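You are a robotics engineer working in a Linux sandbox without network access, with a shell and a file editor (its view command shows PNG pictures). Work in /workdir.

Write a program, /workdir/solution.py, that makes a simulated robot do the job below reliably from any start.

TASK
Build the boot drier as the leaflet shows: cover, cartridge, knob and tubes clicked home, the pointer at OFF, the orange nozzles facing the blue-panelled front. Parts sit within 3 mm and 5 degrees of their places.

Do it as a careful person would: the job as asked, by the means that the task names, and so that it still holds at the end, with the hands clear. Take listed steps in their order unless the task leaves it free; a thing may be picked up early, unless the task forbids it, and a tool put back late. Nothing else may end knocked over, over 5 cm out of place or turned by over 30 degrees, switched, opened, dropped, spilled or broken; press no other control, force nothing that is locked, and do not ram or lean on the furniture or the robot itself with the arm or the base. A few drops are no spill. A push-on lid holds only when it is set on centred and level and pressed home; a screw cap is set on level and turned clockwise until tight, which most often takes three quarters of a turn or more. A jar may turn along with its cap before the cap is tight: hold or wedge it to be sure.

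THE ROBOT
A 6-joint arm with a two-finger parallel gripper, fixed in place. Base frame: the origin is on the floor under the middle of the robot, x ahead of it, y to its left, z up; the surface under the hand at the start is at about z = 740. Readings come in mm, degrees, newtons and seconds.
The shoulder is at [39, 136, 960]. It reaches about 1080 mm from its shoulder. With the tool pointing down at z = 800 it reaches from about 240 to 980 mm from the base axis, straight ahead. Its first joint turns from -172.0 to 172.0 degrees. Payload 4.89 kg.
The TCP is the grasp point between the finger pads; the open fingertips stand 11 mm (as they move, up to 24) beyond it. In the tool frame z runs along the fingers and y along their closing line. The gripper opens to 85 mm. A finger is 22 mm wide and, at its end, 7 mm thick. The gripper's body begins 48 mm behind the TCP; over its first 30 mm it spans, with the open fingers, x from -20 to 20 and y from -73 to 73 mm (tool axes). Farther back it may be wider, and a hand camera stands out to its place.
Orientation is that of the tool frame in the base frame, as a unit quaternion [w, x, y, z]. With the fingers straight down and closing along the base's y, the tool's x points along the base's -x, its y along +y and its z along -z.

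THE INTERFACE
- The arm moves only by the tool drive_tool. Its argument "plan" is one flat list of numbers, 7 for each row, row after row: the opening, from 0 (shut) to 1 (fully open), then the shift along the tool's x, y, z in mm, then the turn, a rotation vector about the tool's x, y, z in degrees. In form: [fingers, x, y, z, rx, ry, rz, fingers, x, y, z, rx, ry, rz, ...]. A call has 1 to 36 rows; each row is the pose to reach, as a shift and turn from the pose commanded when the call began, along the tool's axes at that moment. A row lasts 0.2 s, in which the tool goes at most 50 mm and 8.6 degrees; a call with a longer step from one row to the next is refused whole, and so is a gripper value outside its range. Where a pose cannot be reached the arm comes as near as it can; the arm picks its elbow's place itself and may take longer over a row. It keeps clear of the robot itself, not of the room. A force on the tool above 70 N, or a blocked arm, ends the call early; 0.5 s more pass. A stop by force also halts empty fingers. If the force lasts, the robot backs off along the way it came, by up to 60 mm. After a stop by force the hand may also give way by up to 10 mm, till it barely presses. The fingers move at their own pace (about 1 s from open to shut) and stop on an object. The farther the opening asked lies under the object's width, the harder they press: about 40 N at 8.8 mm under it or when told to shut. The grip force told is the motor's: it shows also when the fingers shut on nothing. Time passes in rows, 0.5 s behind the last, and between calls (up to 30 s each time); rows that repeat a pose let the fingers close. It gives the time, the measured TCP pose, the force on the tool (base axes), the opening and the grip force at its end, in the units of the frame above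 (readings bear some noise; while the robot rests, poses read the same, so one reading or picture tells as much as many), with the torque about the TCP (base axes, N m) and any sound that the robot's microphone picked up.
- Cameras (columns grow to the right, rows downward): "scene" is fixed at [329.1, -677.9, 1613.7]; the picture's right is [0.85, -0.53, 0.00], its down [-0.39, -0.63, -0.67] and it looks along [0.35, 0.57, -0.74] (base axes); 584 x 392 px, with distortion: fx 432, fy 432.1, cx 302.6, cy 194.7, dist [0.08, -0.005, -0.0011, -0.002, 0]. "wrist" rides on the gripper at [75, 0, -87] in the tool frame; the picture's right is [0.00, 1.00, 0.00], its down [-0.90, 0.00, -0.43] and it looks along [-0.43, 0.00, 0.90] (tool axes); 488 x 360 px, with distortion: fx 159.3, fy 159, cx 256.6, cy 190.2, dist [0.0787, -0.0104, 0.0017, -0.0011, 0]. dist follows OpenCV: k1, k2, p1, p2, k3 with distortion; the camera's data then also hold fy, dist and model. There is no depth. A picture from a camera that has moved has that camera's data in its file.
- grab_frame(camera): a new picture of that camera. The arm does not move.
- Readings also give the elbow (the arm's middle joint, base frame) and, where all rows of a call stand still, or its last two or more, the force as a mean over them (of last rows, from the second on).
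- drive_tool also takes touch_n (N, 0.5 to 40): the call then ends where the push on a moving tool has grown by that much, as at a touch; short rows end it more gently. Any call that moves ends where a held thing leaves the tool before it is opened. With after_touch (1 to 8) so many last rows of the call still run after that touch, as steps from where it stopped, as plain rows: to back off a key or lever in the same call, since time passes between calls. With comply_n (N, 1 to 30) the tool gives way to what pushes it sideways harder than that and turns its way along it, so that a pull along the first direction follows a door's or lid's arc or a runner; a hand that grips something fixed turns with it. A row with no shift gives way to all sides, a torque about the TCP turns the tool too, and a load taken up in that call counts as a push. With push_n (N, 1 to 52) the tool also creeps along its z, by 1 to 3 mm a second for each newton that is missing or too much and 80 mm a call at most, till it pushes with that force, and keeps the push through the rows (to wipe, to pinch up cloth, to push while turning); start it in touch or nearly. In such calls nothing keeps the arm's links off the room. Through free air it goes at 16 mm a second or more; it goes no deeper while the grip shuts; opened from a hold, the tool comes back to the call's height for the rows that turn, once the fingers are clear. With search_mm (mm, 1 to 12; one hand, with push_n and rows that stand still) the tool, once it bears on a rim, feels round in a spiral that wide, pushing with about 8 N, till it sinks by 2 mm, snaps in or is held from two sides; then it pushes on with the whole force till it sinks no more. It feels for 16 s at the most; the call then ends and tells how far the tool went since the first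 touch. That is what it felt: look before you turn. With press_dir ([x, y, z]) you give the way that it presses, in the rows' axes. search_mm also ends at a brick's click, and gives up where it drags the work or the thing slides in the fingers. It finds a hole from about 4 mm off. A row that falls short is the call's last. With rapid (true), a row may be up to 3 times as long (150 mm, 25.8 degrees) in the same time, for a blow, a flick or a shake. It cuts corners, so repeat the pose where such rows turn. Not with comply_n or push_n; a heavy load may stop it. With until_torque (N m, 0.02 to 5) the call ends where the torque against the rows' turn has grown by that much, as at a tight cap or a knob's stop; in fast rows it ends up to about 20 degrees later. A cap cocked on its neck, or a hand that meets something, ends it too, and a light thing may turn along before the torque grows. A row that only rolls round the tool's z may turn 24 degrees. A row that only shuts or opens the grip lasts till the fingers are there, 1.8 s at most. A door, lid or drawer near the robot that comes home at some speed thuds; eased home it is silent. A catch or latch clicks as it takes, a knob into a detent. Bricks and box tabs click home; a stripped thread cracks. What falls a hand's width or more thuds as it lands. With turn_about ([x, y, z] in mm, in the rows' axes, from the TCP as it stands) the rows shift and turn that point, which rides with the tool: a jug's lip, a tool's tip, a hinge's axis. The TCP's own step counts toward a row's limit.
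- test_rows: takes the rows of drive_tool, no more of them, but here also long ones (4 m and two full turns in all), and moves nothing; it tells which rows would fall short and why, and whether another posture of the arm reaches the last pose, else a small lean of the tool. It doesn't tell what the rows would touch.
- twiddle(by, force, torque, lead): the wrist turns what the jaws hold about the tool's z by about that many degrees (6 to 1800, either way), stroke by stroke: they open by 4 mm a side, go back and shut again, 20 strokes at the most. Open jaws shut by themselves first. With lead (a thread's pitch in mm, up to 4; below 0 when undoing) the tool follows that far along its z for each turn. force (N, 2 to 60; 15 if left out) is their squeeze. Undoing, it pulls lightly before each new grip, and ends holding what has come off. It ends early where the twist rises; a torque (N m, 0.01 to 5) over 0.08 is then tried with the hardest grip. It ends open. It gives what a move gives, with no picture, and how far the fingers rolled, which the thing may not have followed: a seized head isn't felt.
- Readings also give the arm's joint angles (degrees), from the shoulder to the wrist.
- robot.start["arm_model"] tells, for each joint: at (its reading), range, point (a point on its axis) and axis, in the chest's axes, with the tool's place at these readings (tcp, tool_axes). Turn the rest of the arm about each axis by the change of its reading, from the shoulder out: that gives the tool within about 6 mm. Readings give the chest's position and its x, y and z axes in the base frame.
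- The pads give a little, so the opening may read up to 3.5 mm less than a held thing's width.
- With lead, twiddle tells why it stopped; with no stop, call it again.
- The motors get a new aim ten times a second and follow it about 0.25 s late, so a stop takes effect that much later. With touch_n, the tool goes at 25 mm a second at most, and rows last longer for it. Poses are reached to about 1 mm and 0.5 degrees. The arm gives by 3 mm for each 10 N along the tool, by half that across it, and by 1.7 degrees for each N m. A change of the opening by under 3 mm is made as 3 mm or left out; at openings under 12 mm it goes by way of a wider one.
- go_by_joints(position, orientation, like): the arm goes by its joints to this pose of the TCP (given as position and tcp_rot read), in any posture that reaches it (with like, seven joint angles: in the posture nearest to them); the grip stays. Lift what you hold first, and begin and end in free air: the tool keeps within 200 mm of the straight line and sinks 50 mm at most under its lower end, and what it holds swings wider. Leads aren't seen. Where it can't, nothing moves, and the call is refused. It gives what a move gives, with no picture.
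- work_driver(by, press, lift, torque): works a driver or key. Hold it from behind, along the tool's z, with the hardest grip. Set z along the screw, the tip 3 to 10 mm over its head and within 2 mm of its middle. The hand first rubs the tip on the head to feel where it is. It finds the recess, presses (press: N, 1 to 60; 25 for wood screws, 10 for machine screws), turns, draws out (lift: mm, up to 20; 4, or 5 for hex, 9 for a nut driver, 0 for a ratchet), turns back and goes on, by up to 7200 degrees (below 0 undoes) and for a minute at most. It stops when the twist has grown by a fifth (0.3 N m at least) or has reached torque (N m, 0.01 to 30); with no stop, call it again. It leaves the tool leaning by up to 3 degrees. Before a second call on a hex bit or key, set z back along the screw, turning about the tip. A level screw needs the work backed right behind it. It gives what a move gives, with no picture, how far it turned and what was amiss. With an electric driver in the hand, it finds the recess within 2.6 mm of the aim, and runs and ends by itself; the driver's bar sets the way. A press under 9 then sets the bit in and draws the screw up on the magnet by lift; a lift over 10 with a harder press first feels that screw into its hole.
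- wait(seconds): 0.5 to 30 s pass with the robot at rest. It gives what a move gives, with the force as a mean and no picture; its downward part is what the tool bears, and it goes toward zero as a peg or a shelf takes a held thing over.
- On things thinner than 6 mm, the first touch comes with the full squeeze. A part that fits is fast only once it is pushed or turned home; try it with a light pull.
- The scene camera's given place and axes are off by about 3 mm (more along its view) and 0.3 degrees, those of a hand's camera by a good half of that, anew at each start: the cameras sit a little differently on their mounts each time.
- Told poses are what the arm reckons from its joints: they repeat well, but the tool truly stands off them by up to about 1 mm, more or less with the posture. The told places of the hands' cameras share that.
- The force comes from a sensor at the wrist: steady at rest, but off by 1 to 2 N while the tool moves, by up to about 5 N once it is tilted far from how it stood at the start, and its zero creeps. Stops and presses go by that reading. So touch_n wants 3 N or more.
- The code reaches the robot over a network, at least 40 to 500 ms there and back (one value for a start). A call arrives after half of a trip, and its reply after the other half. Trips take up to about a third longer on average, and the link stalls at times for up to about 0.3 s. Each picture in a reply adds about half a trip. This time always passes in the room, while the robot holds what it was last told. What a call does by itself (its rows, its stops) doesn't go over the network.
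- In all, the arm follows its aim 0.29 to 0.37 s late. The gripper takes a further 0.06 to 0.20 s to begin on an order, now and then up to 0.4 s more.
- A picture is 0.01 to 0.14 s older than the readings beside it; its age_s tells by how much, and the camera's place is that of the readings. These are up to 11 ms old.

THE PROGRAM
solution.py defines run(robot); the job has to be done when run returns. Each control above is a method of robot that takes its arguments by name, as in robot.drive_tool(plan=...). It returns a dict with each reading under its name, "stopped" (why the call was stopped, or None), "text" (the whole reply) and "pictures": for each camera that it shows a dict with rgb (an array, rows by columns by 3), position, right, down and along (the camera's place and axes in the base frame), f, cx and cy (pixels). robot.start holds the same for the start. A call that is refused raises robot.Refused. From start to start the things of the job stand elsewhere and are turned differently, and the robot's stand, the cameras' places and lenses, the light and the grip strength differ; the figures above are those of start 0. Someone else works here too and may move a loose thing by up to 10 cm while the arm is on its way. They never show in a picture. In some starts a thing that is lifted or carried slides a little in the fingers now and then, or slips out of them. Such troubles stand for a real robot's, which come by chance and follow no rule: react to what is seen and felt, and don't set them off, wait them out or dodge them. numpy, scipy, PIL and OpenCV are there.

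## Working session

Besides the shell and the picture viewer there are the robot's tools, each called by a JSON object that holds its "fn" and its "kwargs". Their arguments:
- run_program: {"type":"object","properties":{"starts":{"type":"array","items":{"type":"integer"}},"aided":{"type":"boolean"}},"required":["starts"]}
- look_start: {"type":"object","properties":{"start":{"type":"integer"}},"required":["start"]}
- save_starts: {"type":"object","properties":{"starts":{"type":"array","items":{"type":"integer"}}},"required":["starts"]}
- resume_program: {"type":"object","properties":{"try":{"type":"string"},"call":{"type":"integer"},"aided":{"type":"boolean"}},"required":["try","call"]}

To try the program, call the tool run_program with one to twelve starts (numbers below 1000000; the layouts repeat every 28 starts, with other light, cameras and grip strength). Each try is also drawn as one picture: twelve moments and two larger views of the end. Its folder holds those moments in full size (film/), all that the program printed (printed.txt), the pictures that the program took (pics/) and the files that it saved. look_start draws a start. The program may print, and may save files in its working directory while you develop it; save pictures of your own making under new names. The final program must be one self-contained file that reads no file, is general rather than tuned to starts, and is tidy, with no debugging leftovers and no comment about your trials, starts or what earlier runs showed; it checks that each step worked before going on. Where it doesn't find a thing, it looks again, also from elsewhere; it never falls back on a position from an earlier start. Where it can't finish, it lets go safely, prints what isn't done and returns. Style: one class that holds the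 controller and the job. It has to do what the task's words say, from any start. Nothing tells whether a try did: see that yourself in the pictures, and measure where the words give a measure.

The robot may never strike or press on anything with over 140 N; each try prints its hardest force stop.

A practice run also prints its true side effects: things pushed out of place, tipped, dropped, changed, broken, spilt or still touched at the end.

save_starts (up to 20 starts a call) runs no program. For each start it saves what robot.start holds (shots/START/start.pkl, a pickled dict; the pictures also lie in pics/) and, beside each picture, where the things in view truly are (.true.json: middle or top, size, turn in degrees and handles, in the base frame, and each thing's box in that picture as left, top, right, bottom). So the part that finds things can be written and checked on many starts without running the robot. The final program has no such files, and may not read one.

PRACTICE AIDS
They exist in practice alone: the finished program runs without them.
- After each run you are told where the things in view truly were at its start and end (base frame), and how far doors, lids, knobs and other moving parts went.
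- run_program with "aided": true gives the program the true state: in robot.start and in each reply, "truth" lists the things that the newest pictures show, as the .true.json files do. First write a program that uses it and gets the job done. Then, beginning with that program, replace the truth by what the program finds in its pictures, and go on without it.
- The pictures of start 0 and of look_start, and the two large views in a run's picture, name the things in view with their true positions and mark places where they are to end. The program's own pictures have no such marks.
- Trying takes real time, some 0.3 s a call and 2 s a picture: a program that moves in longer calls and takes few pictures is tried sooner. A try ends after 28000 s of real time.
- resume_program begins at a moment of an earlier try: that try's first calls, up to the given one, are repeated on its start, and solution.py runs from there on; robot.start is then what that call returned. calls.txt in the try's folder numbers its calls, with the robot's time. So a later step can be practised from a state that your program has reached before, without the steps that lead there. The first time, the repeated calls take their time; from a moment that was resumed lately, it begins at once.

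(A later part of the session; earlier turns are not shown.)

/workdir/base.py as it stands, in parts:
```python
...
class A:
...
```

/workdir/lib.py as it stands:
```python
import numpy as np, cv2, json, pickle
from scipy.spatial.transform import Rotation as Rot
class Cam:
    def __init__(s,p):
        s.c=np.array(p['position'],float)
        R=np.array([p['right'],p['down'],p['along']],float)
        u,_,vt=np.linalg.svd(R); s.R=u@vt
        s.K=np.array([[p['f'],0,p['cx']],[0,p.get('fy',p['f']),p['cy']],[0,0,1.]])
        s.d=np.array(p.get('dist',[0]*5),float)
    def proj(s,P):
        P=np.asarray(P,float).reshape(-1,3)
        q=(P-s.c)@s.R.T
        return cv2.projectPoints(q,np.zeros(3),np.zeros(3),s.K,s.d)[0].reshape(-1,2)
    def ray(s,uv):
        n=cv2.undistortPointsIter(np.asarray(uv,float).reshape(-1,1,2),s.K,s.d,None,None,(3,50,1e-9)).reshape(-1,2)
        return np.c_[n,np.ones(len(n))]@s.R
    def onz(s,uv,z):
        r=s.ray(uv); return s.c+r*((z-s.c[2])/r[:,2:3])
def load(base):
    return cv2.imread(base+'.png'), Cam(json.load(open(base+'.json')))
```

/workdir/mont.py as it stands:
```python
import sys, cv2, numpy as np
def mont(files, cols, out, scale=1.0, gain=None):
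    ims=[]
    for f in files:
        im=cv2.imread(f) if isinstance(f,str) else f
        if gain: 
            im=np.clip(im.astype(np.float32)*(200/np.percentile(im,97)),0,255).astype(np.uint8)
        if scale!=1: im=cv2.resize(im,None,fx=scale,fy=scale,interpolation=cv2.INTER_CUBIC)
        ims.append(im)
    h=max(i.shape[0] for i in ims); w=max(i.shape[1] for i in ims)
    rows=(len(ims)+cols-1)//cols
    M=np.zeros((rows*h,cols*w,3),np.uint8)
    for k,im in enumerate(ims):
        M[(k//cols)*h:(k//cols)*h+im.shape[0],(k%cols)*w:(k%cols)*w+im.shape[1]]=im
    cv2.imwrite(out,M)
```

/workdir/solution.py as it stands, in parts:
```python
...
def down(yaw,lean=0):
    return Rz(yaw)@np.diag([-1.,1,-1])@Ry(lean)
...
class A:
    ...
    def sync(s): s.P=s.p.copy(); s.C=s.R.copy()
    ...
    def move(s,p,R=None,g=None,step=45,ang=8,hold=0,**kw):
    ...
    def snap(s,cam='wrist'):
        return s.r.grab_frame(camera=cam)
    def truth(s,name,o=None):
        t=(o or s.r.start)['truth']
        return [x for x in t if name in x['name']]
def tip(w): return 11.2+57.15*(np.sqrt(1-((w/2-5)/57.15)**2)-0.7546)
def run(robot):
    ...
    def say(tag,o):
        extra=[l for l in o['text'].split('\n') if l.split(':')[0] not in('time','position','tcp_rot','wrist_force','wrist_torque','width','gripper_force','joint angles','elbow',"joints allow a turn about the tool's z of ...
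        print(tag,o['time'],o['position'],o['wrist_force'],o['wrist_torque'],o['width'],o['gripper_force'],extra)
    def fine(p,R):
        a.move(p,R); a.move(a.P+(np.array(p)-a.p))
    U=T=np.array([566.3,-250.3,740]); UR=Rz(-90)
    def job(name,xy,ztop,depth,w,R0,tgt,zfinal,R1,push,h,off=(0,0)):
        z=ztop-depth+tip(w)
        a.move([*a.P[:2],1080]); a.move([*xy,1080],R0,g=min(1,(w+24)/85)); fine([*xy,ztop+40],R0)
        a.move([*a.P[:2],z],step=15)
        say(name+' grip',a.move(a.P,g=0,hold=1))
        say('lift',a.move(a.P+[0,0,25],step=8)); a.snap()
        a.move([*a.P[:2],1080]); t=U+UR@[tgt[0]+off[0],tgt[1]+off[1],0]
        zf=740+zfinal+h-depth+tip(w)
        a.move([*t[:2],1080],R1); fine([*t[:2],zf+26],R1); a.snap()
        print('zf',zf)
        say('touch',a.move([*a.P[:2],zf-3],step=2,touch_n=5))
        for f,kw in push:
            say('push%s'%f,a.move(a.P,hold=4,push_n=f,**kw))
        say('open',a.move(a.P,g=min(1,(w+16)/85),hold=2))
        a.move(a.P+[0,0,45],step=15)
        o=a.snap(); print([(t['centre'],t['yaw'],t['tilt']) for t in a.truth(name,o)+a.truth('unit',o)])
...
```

View /workdir/runs/008_start18/film.png

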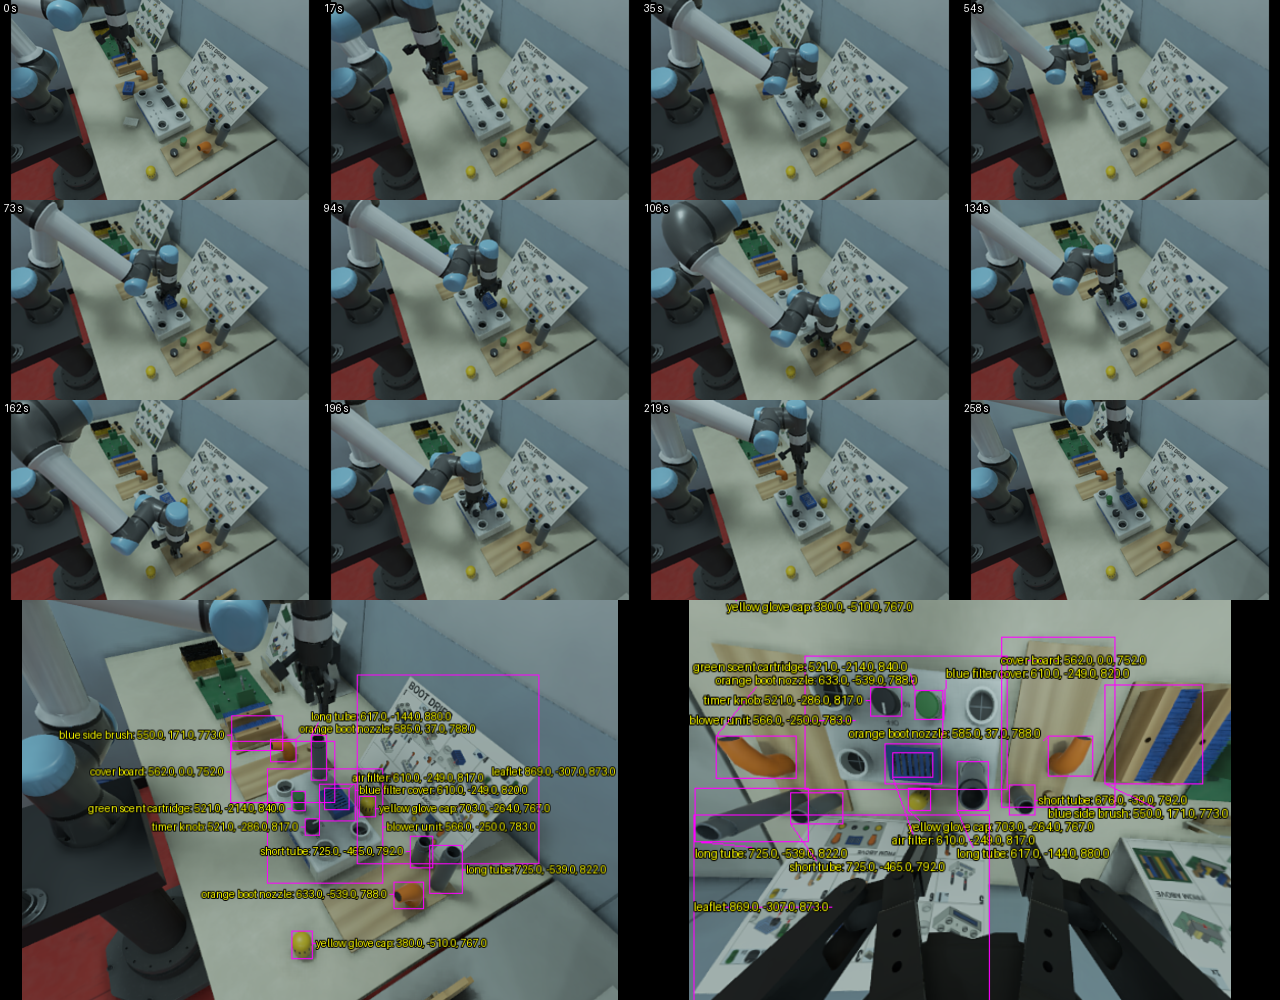

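```bash
cd /workdir
python3 - <<'E'
s=open('/workdir/solution.py').read()
i=s.index("    def job(")
s=s[:i]+'''    def job(name,xy,ztop,depth,w,R0,tgt,zfinal,R1,push,h,off=(0,0),top=None):
        z=ztop-depth+tip(w)
        a.sync(); a.move([*a.P[:2],990]); a.move([*xy,950],R0,g=min(1,(w+24)/85)); a.sync(); fine([*xy,ztop+40],R0)
        a.move(a.P+[0,0,z-a.p[2]],step=15)
        say(name+' grip',a.move(a.P,g=0,hold=1))
        say('lift',a.move(a.P+[0,0,25],step=8)); a.snap()
        t=U+UR@[tgt[0]+off[0],tgt[1]+off[1],0]
        zf=740+zfinal+h-depth+tip(w)
        a.move([*a.P[:2],950]); a.move([560,-250+(a.P[1]+250)*0.9,max(zf+40,1000)]); a.move([*t[:2],max(zf+40,1000)],R1); a.sync(); fine([*t[:2],zf+26],R1); a.snap()
        print('zf',zf)
        say('touch',a.move([*a.P[:2],zf-3],step=2,touch_n=5))
        for f,kw in push:
            o=a.move(a.P,hold=4,push_n=f,**kw); say('push%s'%f,o)
            if 'snap' in o['text']: break
        say('still',a.move(a.P,hold=1))
        say('up',a.move(a.P+[0,0,0.3*a.o['wrist_force'][2]],hold=1)); a.sync()
        say('open',a.move(a.P,g=min(1,(w+16)/85),hold=2))
        say('rise45',a.move(a.P+[0,0,45],step=15)); a.sync()
        o=a.snap(); print([(t['centre'],t['yaw'],t['tilt']) for t in a.truth(name,o) if t['centre'][2]>800])
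        if top is not None:
            a.move([*t[:2],740+zfinal+h+40],g=top/85,hold=3)
            say('toptouch',a.move(a.P+[0,0,-25],step=2,touch_n=5))
            say('toppush',a.move(a.P,hold=6,push_n=48))
            say('rise45',a.move(a.P+[0,0,45],step=15)); a.sync()
            o=a.snap(); print([(t['centre'],t['yaw'],t['tilt']) for t in a.truth(name,o) if t['centre'][2]>800])
    S={'search_mm':4}
    P=[(10,S),(20,{}),(30,{})]
    job('cartridge',(570,-465),794,24,32,down(0),(-36,-45),66,down(0),P,46,top=0,off=(1.5,0))
    job('knob',(509,-484),768,15,36,down(166-180),(36,-45),66,down(90+6),P,20,top=0,off=(1.5,0))
    job('long',(725,-539),896,40,38,down(0),(105,52),66,down(0),P[:1],148,off=(2,1.5),top=22)
    job('nozzle',(650.7,-539),828,58,41,down(0),(105,52),66+130,down(0),P,80,off=(1.5,1))
    job('short',(676,-39),836,40,38,down(0),(-112,-50),66,down(0),P,88)
    job('cap',(380,-510),795,36,41,down(0),(-112,-50),66+70,down(0),P,55,top=0,off=(1.5,1))
    job('cover',(478,-9),776,14,58,down(58),(0,45),66,down(-90+3),P,28,off=(1.5,1),top=0)
'''
s=s.replace("print(tag,o['time'],o['position'],o['wrist_force'],o['wrist_torque'],o['width'],o['gripper_force'],extra)","print(tag,o['time'],o['position'],o['wrist_force'],o['width'],[e[:60] for e in extra if 'mean force' not in e and 'changed by' not in e])\n        if 'snap' in o['text']: print([k for k in o])")
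open('/workdir/solution.py','w').write(s)
E
```

```text
(no output)
```

{"fn": "run_program", "kwargs": {"starts": [18], "aided": true}}

```text
start 18: the program ran to its end; ended at 408 s after 184 calls; force stops 8, the hardest at 111 N; side effects: wj scrub right was pushed out of place; picture: runs/009_start18/film.png
truly, at the start (base frame, mm): blower unit middle [566.0, -250.0, 783.0], turned -90.0 degrees; orange boot nozzle middle [585.0, 37.0, 788.0], turned -91.0 degrees; orange boot nozzle middle [633.0, -539.0, 788.0], turned -90.0 degrees; yellow glove cap middle [703.0, -264.0, 767.0], turned 103.0 degrees; yellow glove cap middle [380.0, -510.0, 767.0], turned 143.0 degrees; air filter middle [400.0, -234.0, 751.0], turned 140.0 degrees; long tube middle [677.0, 35.0, 822.0], turned -91.0 degrees; long tube middle [725.0, -539.0, 822.0], turned -90.0 degrees; short tube middle [676.0, -39.0, 792.0], turned -91.0 degrees; short tube middle [725.0, -465.0, 792.0], turned -90.0 degrees; blue filter cover middle [478.0, -9.0, 762.0], turned 58.0 degrees; green scent cartridge middle [570.0, -465.0, 771.0], turned -90.0 degrees; timer knob middle [509.0, -484.0, 758.0], turned 166.0 degrees; cover board middle [562.0, 0.0, 752.0], turned -91.0 degrees; blue side brush middle [550.0, 171.0, 773.0], turned -90.0 degrees; side brush board middle [550.0, 215.0, 755.0], turned -90.0 degrees
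truly, at the end (base frame, mm): blower unit middle [587.0, -246.0, 783.0], turned 160.0 degrees; orange boot nozzle middle [531.0, -215.0, 834.0], turned -8.0 degrees; yellow glove cap middle [713.0, -406.0, 762.0], turned -138.0 degrees; yellow glove cap middle [527.0, -389.0, 761.0], turned -171.0 degrees; air filter middle [371.0, -228.0, 751.0], turned 142.0 degrees; long tube middle [470.0, -259.0, 880.0], turned 163.0 degrees; short tube middle [725.0, -465.0, 792.0], turned -90.0 degrees; blue filter cover middle [450.0, 100.0, 762.0], turned 61.0 degrees; green scent cartridge middle [636.0, -215.0, 829.0], turned 162.0 degrees; timer knob middle [568.0, -191.0, 816.0], turned 166.0 degrees; leaflet middle [870.0, -307.0, 873.0], turned -91.0 degrees; filter board middle [610.0, -502.0, 752.0], turned -90.0 degrees; cover board middle [531.0, 114.0, 752.0], turned -88.0 degrees
ars again, or is held from t']
push20 313.7 [514.3, -141.5, 858.8] [4.1, 3.7, 16.7] 40.4 ['stops so far: 6, the hardest at 111 N']
push30 315.8 [514.5, -141.4, 858.5] [1.1, 6.8, 29.7] 40.4 ['stops so far: 6, the hardest at 111 N']
still 317.5 [514.4, -141.5, 858.4] [1.8, 6.2, 28.0] 40.4 ['stops so far: 6, the hardest at 111 N']
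up 319.1 [514.0, -142.0, 858.6] [3.1, 1.4, 7.1] 40.4 ['stops so far: 6, the hardest at 111 N']
open 321.7 [513.8, -142.0, 858.7] [0.0, 0.6, 0.4] 57.2 ['stops so far: 6, the hardest at 111 N']
rise45 323.4 [512.8, -141.4, 900.2] [0.1, 0.2, 0.2] 57.2 ['stops so far: 6, the hardest at 111 N']
[([515.0, -142.0, 844.0], 142.0, 8)]
toptouch 329.9 [516.9, -140.4, 946.0] [0.2, 0.3, 0.1] 0.0 ['stops so far: 6, the hardest at 111 N']
toppush 332.5 [516.4, -140.0, 904.6] [0.0, 0.5, -0.2] 0.0 ['stops so far: 6, the hardest at 111 N']
rise45 334.4 [516.0, -140.1, 949.1] [0.0, 0.3, -0.5] 0.0 ['stops so far: 6, the hardest at 111 N']
[([515.0, -142.0, 844.0], 142.0, 8)]
cover grip 347.7 [477.3, -11.8, 833.6] [-13.4, 7.0, 17.1] 44.4 ['stops so far: 8, the hardest at 111 N', 'stopped in row 1: the held thing left the tool; the commande']
lift 349.5 [480.7, -13.3, 837.4] [0.5, -0.5, -0.7] 8.0 ['stops so far: 8, the hardest at 111 N', 'stopped in row 2: the held thing left the tool; the commande']
zf 839.9410008518802
touch 366.4 [612.9, -252.1, 836.8] [0.8, -0.4, 1.2] 0.0 ['stops so far: 8, the hardest at 111 N']
push10 384.6 [613.0, -252.0, 830.4] [-4.2, 2.1, 8.6] 0.0 ['the tool went since the first touch: [0.2, -0.1, 0.0]', 'stops so far: 8, the hardest at 111 N']
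push20 386.7 [613.0, -252.0, 830.4] [-7.0, 4.2, 20.2] 0.0 ['stops so far: 8, the hardest at 111 N']
push30 388.9 [613.0, -252.0, 830.4] [-9.2, 5.6, 29.7] 0.0 ['stops so far: 8, the hardest at 111 N']
still 390.4 [613.0, -252.0, 830.4] [-9.3, 5.4, 29.8] 0.0 ['stops so far: 8, the hardest at 111 N']
up 392.0 [613.1, -252.0, 830.4] [-5.2, 2.9, 11.1] 0.0 ['stops so far: 8, the hardest at 111 N']
open 395.1 [614.4, -249.9, 828.4] [4.1, 5.9, -2.8] 73.6 ['stops so far: 8, the hardest at 111 N']
rise45 396.9 [613.5, -253.0, 871.8] [0.1, 0.4, 0.0] 74.0 ['stops so far: 8, the hardest at 111 N']
[]
toptouch 403.2 [613.1, -251.9, 848.9] [-0.1, 0.6, -0.2] 0.0 ['stops so far: 8, the hardest at 111 N']
toppush 405.8 [612.2, -251.1, 830.2] [-11.7, 8.4, 45.2] 0.0 ['stops so far: 8, the hardest at 111 N']
rise45 407.5 [612.5, -251.2, 855.7] [0.6, -0.6, 0.4] 0.0 ['stops so far: 8, the hardest at 111 N']
[]
```

```bash
cd /workdir && cut -c1-220 runs/009_start18/printed.txt | awk '!/^\[.stopped/ || !n++'
```

```text
cartridge grip 11.3 [570.1, -464.7, 793.6] [0.2, 0.8, 0.5] 31.6 []
lift 13.3 [569.8, -465.1, 818.4] [0.2, 0.1, 0.3] 31.6 []
zf 852.1560017444993
touch 26.2 [520.6, -215.6, 864.4] [0.0, 1.5, 0.7] 31.6 []
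push10 35.9 [519.0, -215.9, 860.7] [-1.4, 0.3, 3.5] 31.6 ['the tool went since the first touch: [-1.6, -0.4, -3.7]', 'stopped in row 5: it sank and bears again, or is held from t']
push20 38.1 [519.1, -215.5, 856.2] [-6.4, 0.8, 16.3] 31.6 []
push30 40.3 [519.9, -215.3, 851.5] [-5.9, 4.9, 25.3] 31.6 ['heard: snap']
['stopped', 'text', 'time', 'position', 'tcp_rot', 'wrist_force', 'mean force', 'wrist_torque', 'width', 'gripper_force', 'joint angles', 'elbow', "joints allow a turn about the tool's z of", 'chest position', 'chest axe
still 41.8 [519.9, -215.3, 851.5] [-5.6, 4.9, 25.4] 31.6 []
up 43.3 [520.0, -215.2, 851.5] [-2.0, 1.6, 5.0] 31.6 []
open 45.9 [520.0, -215.2, 851.6] [-0.2, 0.7, 0.7] 48.0 []
rise45 47.6 [519.6, -215.2, 894.0] [0.1, -0.6, -0.5] 48.0 []
[([520.0, -215.0, 829.0], -88.0, 2)]
toptouch 54.0 [521.4, -216.1, 876.6] [0.7, 0.6, 1.7] 0.0 []
toppush 56.5 [521.6, -215.1, 876.4] [-7.2, 8.8, 48.2] 0.0 []
rise45 58.2 [521.7, -215.1, 901.8] [-0.4, 0.2, -0.4] 0.0 []
[([520.0, -214.0, 829.0], -88.0, 1)]
knob grip 70.3 [509.1, -484.8, 777.6] [0.0, 0.2, 1.8] 36.0 []
lift 72.2 [508.9, -484.1, 802.1] [0.7, 0.0, 0.1] 36.0 []
zf 834.7264069161823
touch 87.2 [521.3, -287.6, 848.1] [1.0, 0.2, 1.4] 36.0 []
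push10 93.2 [520.1, -286.0, 836.9] [0.6, 0.6, 2.1] 36.0 ['the tool went since the first touch: [-0.9, 1.5, -11.2]', 'stopped in row 5: it sank and bears again, or is held from t']
push20 95.4 [520.3, -286.1, 836.6] [-3.4, 4.9, 19.9] 36.0 []
push30 97.5 [520.8, -286.5, 834.8] [-4.9, 5.1, 28.3] 36.0 []
still 99.0 [520.8, -286.5, 834.8] [-4.8, 5.1, 28.1] 36.0 []
up 100.5 [520.8, -286.5, 835.0] [-1.2, 2.1, 8.6] 36.0 []
open 103.4 [520.8, -286.5, 835.1] [0.0, 0.4, 0.4] 52.0 []
rise45 105.2 [520.5, -286.3, 877.2] [-0.7, 1.0, 0.5] 52.0 []
[([520.0, -286.0, 817.0], -84.0, 0)]
toptouch 110.8 [521.9, -287.8, 851.5] [0.6, 0.2, 1.7] 0.0 []
toppush 113.4 [521.8, -287.5, 850.0] [-8.0, 8.3, 49.0] 0.0 ['heard: snap']
rise45 115.1 [521.6, -287.6, 875.6] [0.5, 0.7, -0.1] 0.0 []
[([520.0, -286.0, 816.0], -84.0, 0)]
long grip 128.1 [724.8, -538.8, 880.2] [0.0, 0.0, 0.8] 38.0 []
lift 130.1 [724.9, -539.0, 904.8] [0.5, -0.5, -0.4] 38.0 []
zf 937.4832961421564
touch 143.4 [619.4, -356.6, 939.7] [0.3, 1.0, 1.4] 38.0 []
push10 161.1 [621.1, -356.4, 938.3] [-2.5, 1.9, 9.3] 38.0 ['the tool went since the first touch: [1.0, 0.4, -1.1]']
still 162.7 [621.1, -356.4, 938.3] [-2.6, 1.9, 9.5] 38.0 []
up 164.2 [621.1, -356.6, 938.6] [-0.7, 0.6, 3.6] 38.0 []
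open 166.4 [620.9, -356.7, 937.8] [0.0, 0.1, 1.1] 54.0 []
rise45 168.2 [621.0, -356.7, 982.9] [0.3, -0.3, 0.0] 54.0 []
[([677.0, 35.0, 822.0], -91.0, 0), ([617.0, -355.0, 881.0], -88.0, 0)]
toptouch 173.7 [619.6, -357.2, 979.5] [0.4, 0.6, 1.6] 22.0 []
toppush 177.1 [619.7, -357.1, 977.7] [-7.1, 5.3, 48.7] 21.6 ['heard: snap']
rise45 178.7 [620.6, -356.9, 1000.2] [-0.1, 1.0, 0.2] 20.0 ['stopped in row 3: the held thing left the tool; the commande']
[([677.0, 35.0, 822.0], -91.0, 0), ([617.0, -355.0, 880.0], -88.0, 0)]
nozzle grip 190.2 [650.6, -538.8, 793.4] [-0.3, -0.4, 0.1] 40.8 []
lift 192.2 [650.4, -538.6, 818.7] [0.9, 1.2, -0.1] 40.8 []
zf 981.0825412463212
touch 204.3 [618.9, -356.2, 997.8] [-0.2, 0.8, 0.1] 40.8 []
push10 207.6 [617.7, -355.3, 981.5] [-0.6, 0.2, 1.5] 40.8 ['the tool went since the first touch: [-1.2, 1.2, -16.3]', 'stopped in row 5: it sank and bears again, or is held from t']
push20 209.7 [617.6, -355.3, 981.4] [-3.4, 2.6, 21.1] 40.8 []
push30 211.9 [617.6, -355.3, 981.4] [-4.9, 3.9, 31.0] 40.8 []
still 213.4 [617.6, -355.3, 981.4] [-4.7, 4.1, 31.3] 40.8 []
up 214.9 [617.6, -355.3, 981.4] [-2.4, 1.8, 10.7] 40.8 []
open 217.5 [617.6, -355.2, 981.4] [-0.6, 0.1, 0.4] 57.6 []
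rise45 219.5 [618.5, -355.8, 1021.2] [0.2, 0.5, 0.7] 57.6 []
[([600.0, -355.0, 976.0], -90.0, 0)]
short grip 232.8 [690.0, -181.7, 990.2] [9.0, -26.4, 21.0] 43.6 ['stops so far: 4, the hardest at 111 N']
lift 235.4 [686.3, -172.7, 1000.8] [0.3, -3.7, -5.8] 40.8 ['stops so far: 4, the hardest at 111 N']
zf 877.4832961421564
touch 248.7 [524.2, -162.4, 988.9] [-0.1, -9.4, 0.3] 48.4 ['stops so far: 6, the hardest at 111 N']
push10 252.5 [525.5, -171.7, 980.4] [-0.1, -3.1, 2.0] 45.6 ['the tool went since the first touch: [1.4, -9.1, -8.2]', 'stops so far: 6, the hardest at 111 N', 'stopped in row 5: it sank and bears again, or is held from t
push20 254.8 [527.3, -172.3, 979.8] [2.1, -4.1, 18.2] 44.8 ['stops so far: 6, the hardest at 111 N']
push30 256.9 [527.8, -173.5, 978.4] [3.7, -6.2, 30.2] 45.2 ['stops so far: 6, the hardest at 111 N']
still 258.5 [527.4, -173.3, 978.3] [2.3, -8.1, 28.4] 45.2 ['stops so far: 6, the hardest at 111 N']
up 260.0 [525.9, -172.8, 978.8] [-0.9, -6.8, 10.5] 45.2 ['stops so far: 6, the hardest at 111 N']
open 263.0 [526.0, -172.1, 979.3] [0.0, 0.5, 0.8] 53.6 ['stops so far: 6, the hardest at 111 N']
rise45 264.8 [525.6, -170.2, 1020.3] [0.1, 0.8, 0.1] 53.6 ['stops so far: 6, the hardest at 111 N']
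[]
cap grip 277.7 [379.5, -509.2, 782.0] [0.0, 0.8, 1.3] 40.4 ['stops so far: 6, the hardest at 111 N']
lift 279.6 [380.0, -509.4, 806.8] [0.0, -0.3, -0.7] 40.4 ['stops so far: 6, the hardest at 111 N']
zf 918.0825412463212
touch 294.8 [517.9, -140.2, 915.4] [1.2, -0.2, 1.0] 40.4 ['stops so far: 6, the hardest at 111 N']
push10 311.5 [512.0, -141.3, 861.4] [0.3, 0.1, 1.2] 40.4 ['the tool went since the first touch: [-5.6, -1.3, -7.2]', 'stops so far: 6, the hardest at 111 N', 'stopped in row 5: it sank and bears again, or is held from t'
push20 313.7 [514.3, -141.5, 858.8] [4.1, 3.7, 16.7] 40.4 ['stops so far: 6, the hardest at 111 N']
push30 315.8 [514.5, -141.4, 858.5] [1.1, 6.8, 29.7] 40.4 ['stops so far: 6, the hardest at 111 N']
still 317.5 [514.4, -141.5, 858.4] [1.8, 6.2, 28.0] 40.4 ['stops so far: 6, the hardest at 111 N']
up 319.1 [514.0, -142.0, 858.6] [3.1, 1.4, 7.1] 40.4 ['stops so far: 6, the hardest at 111 N']
open 321.7 [513.8, -142.0, 858.7] [0.0, 0.6, 0.4] 57.2 ['stops so far: 6, the hardest at 111 N']
rise45 323.4 [512.8, -141.4, 900.2] [0.1, 0.2, 0.2] 57.2 ['stops so far: 6, the hardest at 111 N']
[([515.0, -142.0, 844.0], 142.0, 8)]
toptouch 329.9 [516.9, -140.4, 946.0] [0.2, 0.3, 0.1] 0.0 ['stops so far: 6, the hardest at 111 N']
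toppush 332.5 [516.4, -140.0, 904.6] [0.0, 0.5, -0.2] 0.0 ['stops so far: 6, the hardest at 111 N']
rise45 334.4 [516.0, -140.1, 949.1] [0.0, 0.3, -0.5] 0.0 ['stops so far: 6, the hardest at 111 N']
[([515.0, -142.0, 844.0], 142.0, 8)]
cover grip 347.7 [477.3, -11.8, 833.6] [-13.4, 7.0, 17.1] 44.4 ['stops so far: 8, the hardest at 111 N', 'stopped in row 1: the held thing left the tool; the commande']
lift 349.5 [480.7, -13.3, 837.4] [0.5, -0.5, -0.7] 8.0 ['stops so far: 8, the hardest at 111 N', 'stopped in row 2: the held thing left the tool; the commande']
zf 839.9410008518802
touch 366.4 [612.9, -252.1, 836.8] [0.8, -0.4, 1.2] 0.0 ['stops so far: 8, the hardest at 111 N']
push10 384.6 [613.0, -252.0, 830.4] [-4.2, 2.1, 8.6] 0.0 ['the tool went since the first touch: [0.2, -0.1, 0.0]', 'stops so far: 8, the hardest at 111 N']
push20 386.7 [613.0, -252.0, 830.4] [-7.0, 4.2, 20.2] 0.0 ['stops so far: 8, the hardest at 111 N']
push30 388.9 [613.0, -252.0, 830.4] [-9.2, 5.6, 29.7] 0.0 ['stops so far: 8, the hardest at 111 N']
still 390.4 [613.0, -252.0, 830.4] [-9.3, 5.4, 29.8] 0.0 ['stops so far: 8, the hardest at 111 N']
up 392.0 [613.1, -252.0, 830.4] [-5.2, 2.9, 11.1] 0.0 ['stops so far: 8, the hardest at 111 N']
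open 395.1 [614.4, -249.9, 828.4] [4.1, 5.9, -2.8] 73.6 ['stops so far: 8, the hardest at 111 N']
rise45 396.9 [613.5, -253.0, 871.8] [0.1, 0.4, 0.0] 74.0 ['stops so far: 8, the hardest at 111 N']
[]
toptouch 403.2 [613.1, -251.9, 848.9] [-0.1, 0.6, -0.2] 0.0 ['stops so far: 8, the hardest at 111 N']
toppush 405.8 [612.2, -251.1, 830.2] [-11.7, 8.4, 45.2] 0.0 ['stops so far: 8, the hardest at 111 N']
rise45 407.5 [612.5, -251.2, 855.7] [0.6, -0.6, 0.4] 0.0 ['stops so far: 8, the hardest at 111 N']
[]
```

```bash
cd /workdir
cat base.py > solution.py && cat >> solution.py <<'E'
def run(robot):
    a=A(robot)
    u=[t for t in a.truth('unit')]
    U=np.array(u[0]['centre']); th=np.degrees(np.arctan2(U[1],U[0]))
    log=[]
    def shot(cam='wrist'):
        o=a.snap(cam); log.append({k:v for k,v in o.items() if k!='pictures'})
    a.move([*a.P[:2],1150])
    for r,z,l,das in ((480,1150,0,(33,11,-11,-33)),(720,1120,-12,(-33,-11,11,33))):
        for k,da in enumerate(das):
            az=th+da
            a.move([r*np.cos(np.radians(az)),r*np.sin(np.radians(az)),z],down(az,l)); shot()
            if r==480 and k in(0,3): shot('scene')
    a.move([*U[:2],1100],down(th+60))
    for da,l in ((60,-15),(-30,0),(-120,15)):
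        R=down(th+da,l); a.move(np.array([*U[:2],806])-R@[20,0,135],R); shot()
    pickle.dump(log,open('log.pkl','wb'))
E
```

```text
(no output)
```

{"fn": "run_program", "kwargs": {"starts": [0,3,12,14,20,22,23,26], "aided": true}}

```text
start 0: the program ran to its end; ended at 29 s after 26 calls; force stops 0; side effects: none; picture: runs/010_start0/film.png
truly, at the start (base frame, mm): blower unit middle [553.0, -160.0, 783.0], turned 178.0 degrees; orange boot nozzle middle [646.0, 159.0, 788.0], turned -80.0 degrees; orange boot nozzle middle [737.0, -482.0, 788.0], turned -91.0 degrees; yellow glove cap middle [807.0, -101.0, 767.0], turned -11.0 degrees; yellow glove cap middle [459.0, -324.0, 767.0], turned -93.0 degrees; air filter middle [758.0, -397.0, 759.0], turned 55.0 degrees; long tube middle [737.0, 175.0, 822.0], turned -80.0 degrees; long tube middle [829.0, -484.0, 822.0], turned -91.0 degrees; short tube middle [750.0, 103.0, 792.0], turned -80.0 degrees; short tube middle [831.0, -410.0, 792.0], turned -91.0 degrees; blue filter cover middle [539.0, 106.0, 762.0], turned -53.0 degrees; green scent cartridge middle [663.0, -412.0, 763.0], turned -136.0 degrees; timer knob middle [606.0, -405.0, 758.0], turned -91.0 degrees; blue side brush middle [650.0, 271.0, 773.0], turned -90.0 degrees; cover board middle [630.0, 118.0, 752.0], turned -80.0 degrees; blue side brush middle [650.0, 359.0, 773.0], turned -90.0 degrees
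truly, at the end (base frame, mm): blower unit middle [553.0, -160.0, 783.0], turned 178.0 degrees; orange boot nozzle middle [646.0, 159.0, 788.0], turned -80.0 degrees; orange boot nozzle middle [737.0, -482.0, 788.0], turned -91.0 degrees; yellow glove cap middle [807.0, -101.0, 767.0], turned -11.0 degrees; yellow glove cap middle [459.0, -324.0, 767.0], turned -93.0 degrees; air filter middle [758.0, -397.0, 759.0], turned 55.0 degrees; long tube middle [737.0, 175.0, 822.0], turned -80.0 degrees; long tube middle [829.0, -484.0, 822.0], turned -91.0 degrees; short tube middle [750.0, 103.0, 792.0], turned -80.0 degrees; short tube middle [831.0, -410.0, 792.0], turned -91.0 degrees; blue filter cover middle [539.0, 106.0, 762.0], turned -53.0 degrees; green scent cartridge middle [663.0, -412.0, 763.0], turned -136.0 degrees; timer knob middle [606.0, -405.0, 758.0], turned -91.0 degrees; filter board middle [715.0, -445.0, 752.0], turned -91.0 degrees; cover board middle [630.0, 118.0, 752.0], turned -80.0 degrees

start 3: the program ran to its end; ended at 29 s after 26 calls; force stops 0; side effects: none; picture: runs/010_start3/film.png
truly, at the start (base frame, mm): blower unit middle [644.0, -303.0, 783.0], turned -90.0 degrees; orange boot nozzle middle [696.0, 19.0, 788.0], turned -85.0 degrees; orange boot nozzle middle [733.0, -589.0, 788.0], turned -90.0 degrees; yellow glove cap middle [484.0, -325.0, 767.0], turned -166.0 degrees; yellow glove cap middle [791.0, -316.0, 767.0], turned -43.0 degrees; air filter middle [428.0, -494.0, 751.0], turned -134.0 degrees; long tube middle [788.0, 26.0, 822.0], turned -85.0 degrees; long tube middle [825.0, -589.0, 822.0], turned -90.0 degrees; short tube middle [794.0, -47.0, 792.0], turned -85.0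 degrees; short tube middle [825.0, -515.0, 792.0], turned -90.0 degrees; blue filter cover middle [592.0, -44.0, 762.0], turned 160.0 degrees; green scent cartridge middle [662.0, -530.0, 763.0], turned 79.0 degrees; timer knob middle [600.0, -515.0, 758.0], turned -90.0 degrees; blue side brush middle [650.0, 121.0, 773.0], turned -90.0 degrees; blue side brush middle [650.0, 209.0, 773.0], turned -90.0 degrees; side brush board middle [650.0, 165.0, 755.0], turned -90.0 degrees
truly, at the end (base frame, mm): blower unit middle [644.0, -303.0, 783.0], turned -90.0 degrees; orange boot nozzle middle [696.0, 19.0, 788.0], turned -85.0 degrees; orange boot nozzle middle [733.0, -589.0, 788.0], turned -90.0 degrees; yellow glove cap middle [484.0, -325.0, 767.0], turned -166.0 degrees; yellow glove cap middle [791.0, -316.0, 767.0], turned -43.0 degrees; air filter middle [428.0, -494.0, 751.0], turned -134.0 degrees; long tube middle [788.0, 26.0, 822.0], turned -85.0 degrees; long tube middle [825.0, -589.0, 822.0], turned -90.0 degrees; short tube middle [794.0, -47.0, 792.0], turned -85.0 degrees; short tube middle [825.0, -515.0, 792.0], turned -90.0 degrees; blue filter cover middle [592.0, -44.0, 762.0], turned 160.0 degrees; green scent cartridge middle [662.0, -530.0, 763.0], turned 79.0 degrees; timer knob middle [600.0, -515.0, 758.0], turned -90.0 degrees; filter board middle [710.0, -552.0, 752.0], turned -90.0 degrees; cover board middle [676.0, -20.0, 752.0], turned -85.0 degrees; leaflet middle [979.0, -300.0, 873.0], turned -90.0 degrees

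start 12: the program ran to its end; ended at 29 s after 26 calls; force stops 0; side effects: none; picture: runs/010_start12/film.png
truly, at the start (base frame, mm): blower unit middle [470.0, -477.0, 783.0], turned -127.0 degrees; orange boot nozzle middle [775.0, -337.0, 788.0], turned -132.0 degrees; orange boot nozzle middle [349.0, -758.0, 788.0], turned -135.0 degrees; yellow glove cap middle [421.0, -202.0, 767.0], turned 148.0 degrees; yellow glove cap middle [326.0, -857.0, 767.0], turned 36.0 degrees; air filter middle [160.0, -725.0, 751.0], turned -113.0 degrees; long tube middle [843.0, -398.0, 822.0], turned -132.0 degrees; long tube middle [414.0, -823.0, 822.0], turned -135.0 degrees; short tube middle [794.0, -453.0, 792.0], turned -132.0 degrees; short tube middle [467.0, -771.0, 792.0], turned -135.0 degrees; blue filter cover middle [642.0, -290.0, 762.0], turned -90.0 degrees; green scent cartridge middle [339.0, -654.0, 763.0], turned -128.0 degrees; timer knob middle [308.0, -612.0, 758.0], turned -135.0 degrees; cover board middle [733.0, -349.0, 752.0], turned -132.0 degrees; blue side brush middle [793.0, -197.0, 773.0], turned -135.0 degrees
truly, at the end (base frame, mm): blower unit middle [470.0, -477.0, 783.0], turned -127.0 degrees; orange boot nozzle middle [775.0, -337.0, 788.0], turned -132.0 degrees; orange boot nozzle middle [349.0, -758.0, 788.0], turned -135.0 degrees; yellow glove cap middle [421.0, -202.0, 767.0], turned 148.0 degrees; yellow glove cap middle [326.0, -857.0, 767.0], turned 36.0 degrees; air filter middle [160.0, -725.0, 751.0], turned -113.0 degrees; long tube middle [843.0, -398.0, 822.0], turned -132.0 degrees; long tube middle [414.0, -823.0, 822.0], turned -135.0 degrees; short tube middle [467.0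, -771.0, 792.0], turned -135.0 degrees; blue filter cover middle [642.0, -290.0, 762.0], turned -90.0 degrees; green scent cartridge middle [339.0, -654.0, 763.0], turned -128.0 degrees; timer knob middle [308.0, -612.0, 758.0], turned -135.0 degrees; filter board middle [359.0, -716.0, 752.0], turned -135.0 degrees; cover board middle [733.0, -349.0, 752.0], turned -132.0 degrees; leaflet middle [727.0, -727.0, 873.0], turned -135.0 degrees; handle board middle [127.0, -806.0, 813.0], turned -45.0 degrees

start 14: the program ran to its end; ended at 29 s after 26 calls; force stops 0; side effects: none; picture: runs/010_start14/film.png
truly, at the start (base frame, mm): blower unit middle [453.0, -277.0, 783.0], turned -17.0 degrees; orange boot nozzle middle [563.0, 21.0, 788.0], turned -91.0 degrees; orange boot nozzle middle [564.0, -595.0, 788.0], turned -92.0 degrees; yellow glove cap middle [691.0, -168.0, 767.0], turned 166.0 degrees; yellow glove cap middle [801.0, -549.0, 767.0], turned 44.0 degrees; air filter middle [627.0, -688.0, 751.0], turned 147.0 degrees; long tube middle [656.0, 20.0, 822.0], turned -91.0 degrees; long tube middle [656.0, -598.0, 822.0], turned -92.0 degrees; short tube middle [655.0, -54.0, 792.0], turned -91.0 degrees; short tube middle [659.0, -524.0, 792.0], turned -92.0 degrees; blue filter cover middle [453.0, 4.0, 762.0], turned -42.0 degrees; green scent cartridge middle [504.0, -519.0, 771.0], turned -92.0 degrees; timer knob middle [434.0, -516.0, 758.0], turned -92.0 degrees; blue side brush middle [550.0, 121.0, 773.0], turned -90.0 degrees; blue side brush middle [550.0, 209.0, 773.0], turned -90.0 degrees; side brush board middle [550.0, 165.0, 755.0], turned -90.0 degrees
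truly, at the end (base frame, mm): blower unit middle [453.0, -277.0, 783.0], turned -17.0 degrees; orange boot nozzle middle [563.0, 21.0, 788.0], turned -91.0 degrees; orange boot nozzle middle [564.0, -595.0, 788.0], turned -92.0 degrees; yellow glove cap middle [691.0, -168.0, 767.0], turned 166.0 degrees; yellow glove cap middle [801.0, -549.0, 767.0], turned 44.0 degrees; air filter middle [627.0, -688.0, 751.0], turned 147.0 degrees; long tube middle [656.0, 20.0, 822.0], turned -91.0 degrees; long tube middle [656.0, -598.0, 822.0], turned -92.0 degrees; short tube middle [655.0, -54.0, 792.0], turned -91.0 degrees; short tube middle [659.0, -524.0, 792.0], turned -92.0 degrees; blue filter cover middle [453.0, 4.0, 762.0], turned -42.0 degrees; green scent cartridge middle [504.0, -519.0, 771.0], turned -92.0 degrees; timer knob middle [434.0, -516.0, 758.0], turned -92.0 degrees; filter board middle [543.0, -557.0, 752.0], turned -92.0 degrees; cover board middle [540.0, -16.0, 752.0], turned -91.0 degrees

start 20: the program ran to its end; ended at 43 s after 26 calls; force stops 0; side effects: none; picture: runs/010_start20/film.png
truly, at the start (base frame, mm): blower unit middle [716.0, -290.0, 783.0], turned -93.0 degrees; orange boot nozzle middle [611.0, -1.0, 788.0], turned -93.0 degrees; orange boot nozzle middle [622.0, -581.0, 788.0], turned -94.0 degrees; yellow glove cap middle [459.0, -359.0, 767.0], turned -25.0 degrees; yellow glove cap middle [665.0, -485.0, 775.0], turned -104.0 degrees; air filter middle [866.0, -612.0, 751.0], turned 66.0 degrees; long tube middle [704.0, -6.0, 822.0], turned -93.0 degrees; long tube middle [715.0, -587.0, 822.0], turned -94.0 degrees; short tube middle [700.0, -80.0, 792.0], turned -93.0 degrees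; short tube middle [719.0, -513.0, 792.0], turned -94.0 degrees; blue filter cover middle [487.0, -33.0, 762.0], turned -93.0 degrees; green scent cartridge middle [578.0, -507.0, 763.0], turned -86.0 degrees; timer knob middle [495.0, -499.0, 758.0], turned -94.0 degrees; cover board middle [587.0, -37.0, 752.0], turned -93.0 degrees; filter board middle [602.0, -543.0, 752.0], turned -94.0 degrees
truly, at the end (base frame, mm): blower unit middle [716.0, -290.0, 783.0], turned -93.0 degrees; orange boot nozzle middle [611.0, -1.0, 788.0], turned -93.0 degrees; orange boot nozzle middle [622.0, -581.0, 788.0], turned -94.0 degrees; yellow glove cap middle [459.0, -359.0, 767.0], turned -25.0 degrees; yellow glove cap middle [665.0, -485.0, 775.0], turned -104.0 degrees; air filter middle [866.0, -612.0, 751.0], turned 66.0 degrees; long tube middle [704.0, -6.0, 822.0], turned -93.0 degrees; long tube middle [715.0, -587.0, 822.0], turned -94.0 degrees; short tube middle [700.0, -80.0, 792.0], turned -93.0 degrees; short tube middle [719.0, -513.0, 792.0], turned -94.0 degrees; blue filter cover middle [487.0, -33.0, 762.0], turned -93.0 degrees; green scent cartridge middle [578.0, -507.0, 763.0], turned -86.0 degrees; timer knob middle [495.0, -499.0, 758.0], turned -94.0 degrees; leaflet middle [929.0, -300.0, 873.0], turned -90.0 degrees; filter board middle [602.0, -543.0, 752.0], turned -94.0 degrees; cover board middle [587.0, -37.0, 752.0], turned -93.0 degrees

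start 22: the program ran to its end; ended at 36 s after 26 calls; force stops 0; side effects: none; picture: runs/010_start22/film.png
truly, at the start (base frame, mm): blower unit middle [526.0, 525.0, 783.0], turned -41.0 degrees; orange boot nozzle middle [307.0, 770.0, 788.0], turned -44.0 degrees; orange boot nozzle middle [758.0, 349.0, 788.0], turned -45.0 degrees; yellow glove cap middle [260.0, 515.0, 767.0], turned 31.0 degrees; yellow glove cap middle [618.0, 640.0, 767.0], turned 123.0 degrees; air filter middle [623.0, 144.0, 751.0], turned 14.0 degrees; long tube middle [372.0, 836.0, 822.0], turned -44.0 degrees; long tube middle [823.0, 414.0, 822.0], turned -45.0 degrees; short tube middle [425.0, 784.0, 792.0], turned -44.0 degrees; short tube middle [771.0, 467.0, 792.0], turned -45.0 degrees; blue filter cover middle [254.0, 667.0, 762.0], turned 175.0 degrees; green scent cartridge middle [651.0, 347.0, 763.0], turned 172.0 degrees; timer knob middle [612.0, 308.0, 758.0], turned -45.0 degrees; cover board middle [318.0, 728.0, 752.0], turned -44.0 degrees
truly, at the end (base frame, mm): blower unit middle [526.0, 525.0, 783.0], turned -41.0 degrees; orange boot nozzle middle [307.0, 770.0, 788.0], turned -44.0 degrees; orange boot nozzle middle [758.0, 349.0, 788.0], turned -45.0 degrees; yellow glove cap middle [260.0, 515.0, 767.0], turned 31.0 degrees; yellow glove cap middle [618.0, 640.0, 767.0], turned 123.0 degrees; air filter middle [623.0, 144.0, 751.0], turned 14.0 degrees; long tube middle [372.0, 836.0, 822.0], turned -44.0 degrees; long tube middle [823.0, 414.0, 822.0], turned -45.0 degrees; short tube middle [425.0, 784.0, 792.0], turned -44.0 degrees; short tube middle [771.0, 467.0, 792.0], turned -45.0 degrees; blue filter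 cover middle [254.0, 667.0, 762.0], turned 175.0 degrees; green scent cartridge middle [651.0, 347.0, 763.0], turned 172.0 degrees; timer knob middle [612.0, 308.0, 758.0], turned -45.0 degrees; filter board middle [716.0, 359.0, 752.0], turned -45.0 degrees; leaflet middle [727.0, 727.0, 873.0], turned -45.0 degrees; cover board middle [318.0, 728.0, 752.0], turned -44.0 degrees

start 23: the program ran to its end; ended at 29 s after 26 calls; force stops 0; side effects: none; picture: runs/010_start23/film.png
truly, at the start (base frame, mm): blower unit middle [473.0, -346.0, 783.0], turned -87.0 degrees; orange boot nozzle middle [554.0, -60.0, 788.0], turned -91.0 degrees; orange boot nozzle middle [609.0, -645.0, 788.0], turned -83.0 degrees; yellow glove cap middle [660.0, -414.0, 767.0], turned -137.0 degrees; yellow glove cap middle [591.0, -553.0, 775.0], turned 12.0 degrees; air filter middle [423.0, -689.0, 756.0], turned 43.0 degrees; long tube middle [647.0, -62.0, 822.0], turned -91.0 degrees; long tube middle [701.0, -634.0, 822.0], turned -83.0 degrees; short tube middle [645.0, -136.0, 792.0], turned -91.0 degrees; short tube middle [692.0, -561.0, 792.0], turned -83.0 degrees; blue filter cover middle [431.0, -95.0, 762.0], turned -91.0 degrees; green scent cartridge middle [539.0, -579.0, 771.0], turned -83.0 degrees; timer knob middle [450.0, -584.0, 758.0], turned -137.0 degrees; blue side brush middle [550.0, 71.0, 773.0], turned -90.0 degrees; cover board middle [531.0, -97.0, 752.0], turned -91.0 degrees; blue side brush middle [550.0, 159.0, 773.0], turned -90.0 degrees
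truly, at the end (base frame, mm): blower unit middle [473.0, -346.0, 783.0], turned -87.0 degrees; orange boot nozzle middle [554.0, -60.0, 788.0], turned -91.0 degrees; orange boot nozzle middle [609.0, -645.0, 788.0], turned -83.0 degrees; yellow glove cap middle [660.0, -414.0, 767.0], turned -137.0 degrees; yellow glove cap middle [591.0, -553.0, 775.0], turned 12.0 degrees; air filter middle [423.0, -689.0, 756.0], turned 43.0 degrees; long tube middle [647.0, -62.0, 822.0], turned -91.0 degrees; long tube middle [701.0, -634.0, 822.0], turned -83.0 degrees; short tube middle [645.0, -136.0, 792.0], turned -91.0 degrees; short tube middle [692.0, -561.0, 792.0], turned -83.0 degrees; blue filter cover middle [431.0, -95.0, 762.0], turned -91.0 degrees; green scent cartridge middle [539.0, -579.0, 771.0], turned -83.0 degrees; timer knob middle [450.0, -584.0, 758.0], turned -137.0 degrees; filter board middle [583.0, -611.0, 752.0], turned -83.0 degrees; cover board middle [531.0, -97.0, 752.0], turned -91.0 degrees

start 26: the program ran to its end; ended at 33 s after 26 calls; force stops 0; side effects: none; picture: runs/010_start26/film.png
truly, at the start (base frame, mm): blower unit middle [557.0, -208.0, 783.0], turned 7.0 degrees; orange boot nozzle middle [560.0, 68.0, 788.0], turned -88.0 degrees; orange boot nozzle middle [601.0, -558.0, 788.0], turned -82.0 degrees; yellow glove cap middle [786.0, 143.0, 767.0], turned 118.0 degrees; yellow glove cap middle [347.0, -245.0, 767.0], turned 180.0 degrees; air filter middle [597.0, -447.0, 758.0], turned 35.0 degrees; long tube middle [652.0, 71.0, 822.0], turned -88.0 degrees; long tube middle [692.0, -546.0, 822.0], turned -82.0 degrees; short tube middle [655.0, -3.0, 792.0], turned -88.0 degrees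; short tube middle [682.0, -472.0, 792.0], turned -82.0 degrees; blue filter cover middle [439.0, 28.0, 762.0], turned -88.0 degrees; green scent cartridge middle [528.0, -494.0, 771.0], turned -82.0 degrees; timer knob middle [451.0, -495.0, 758.0], turned 50.0 degrees; filter board middle [573.0, -525.0, 752.0], turned -82.0 degrees; handle board middle [510.0, -730.0, 813.0], turned 0.0 degrees; long green panel middle [510.0, -770.0, 769.0], turned 0.0 degrees
truly, at the end (base frame, mm): blower unit middle [557.0, -208.0, 783.0], turned 7.0 degrees; orange boot nozzle middle [560.0, 68.0, 788.0], turned -88.0 degrees; orange boot nozzle middle [601.0, -558.0, 788.0], turned -82.0 degrees; yellow glove cap middle [786.0, 143.0, 767.0], turned 118.0 degrees; yellow glove cap middle [347.0, -245.0, 767.0], turned 180.0 degrees; air filter middle [597.0, -447.0, 758.0], turned 35.0 degrees; long tube middle [652.0, 71.0, 822.0], turned -88.0 degrees; long tube middle [692.0, -546.0, 822.0], turned -82.0 degrees; short tube middle [655.0, -3.0, 792.0], turned -88.0 degrees; short tube middle [682.0, -472.0, 792.0], turned -82.0 degrees; blue filter cover middle [439.0, 28.0, 762.0], turned -88.0 degrees; timer knob middle [451.0, -495.0, 758.0], turned 50.0 degrees; cover board middle [539.0, 31.0, 752.0], turned -88.0 degrees; leaflet middle [843.0, -240.0, 873.0], turned -90.0 degrees; filter board middle [573.0, -525.0, 752.0], turned -82.0 degrees; blue side brush middle [550.0, 171.0, 773.0], turned -90.0 degrees
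```

```bash
cd /workdir && ls runs runs/*_start0
```

```text
runs:
002_start1
004_start1
005_start18
006_start18
007_start1
008_start18
009_start18
010_start0
010_start12
010_start14
010_start20
010_start22
010_start23
010_start26
010_start3

runs/010_start0:
calls.txt
film
film.png
log.pkl
pics
printed.txt
solution.py
```

```bash
cd /workdir
python3 -c "
from lib import *
import glob
from mont import mont
fs=sorted(glob.glob('runs/010_start14/pics/*wrist.png'))[1:]
a=cv2.resize(cv2.imread('shots/22/pics/000_scene.png')[0:170,330:470],None,fx=2.1,fy=2.1,interpolation=cv2.INTER_CUBIC)
b=cv2.resize(cv2.imread('shots/21/pics/000_scene.png')[0:125,410:540],None,fx=2.8,fy=2.8,interpolation=cv2.INTER_CUBIC)
w=sorted(glob.glob('runs/006_start18/pics/*wrist.png'))[1:]
mont([fs[i] for i in (0,2,4,6,8)]+[a,b,w[2],w[3]],3,'tmp/m.png',gain=1)
"
```

```text
(no output)
```

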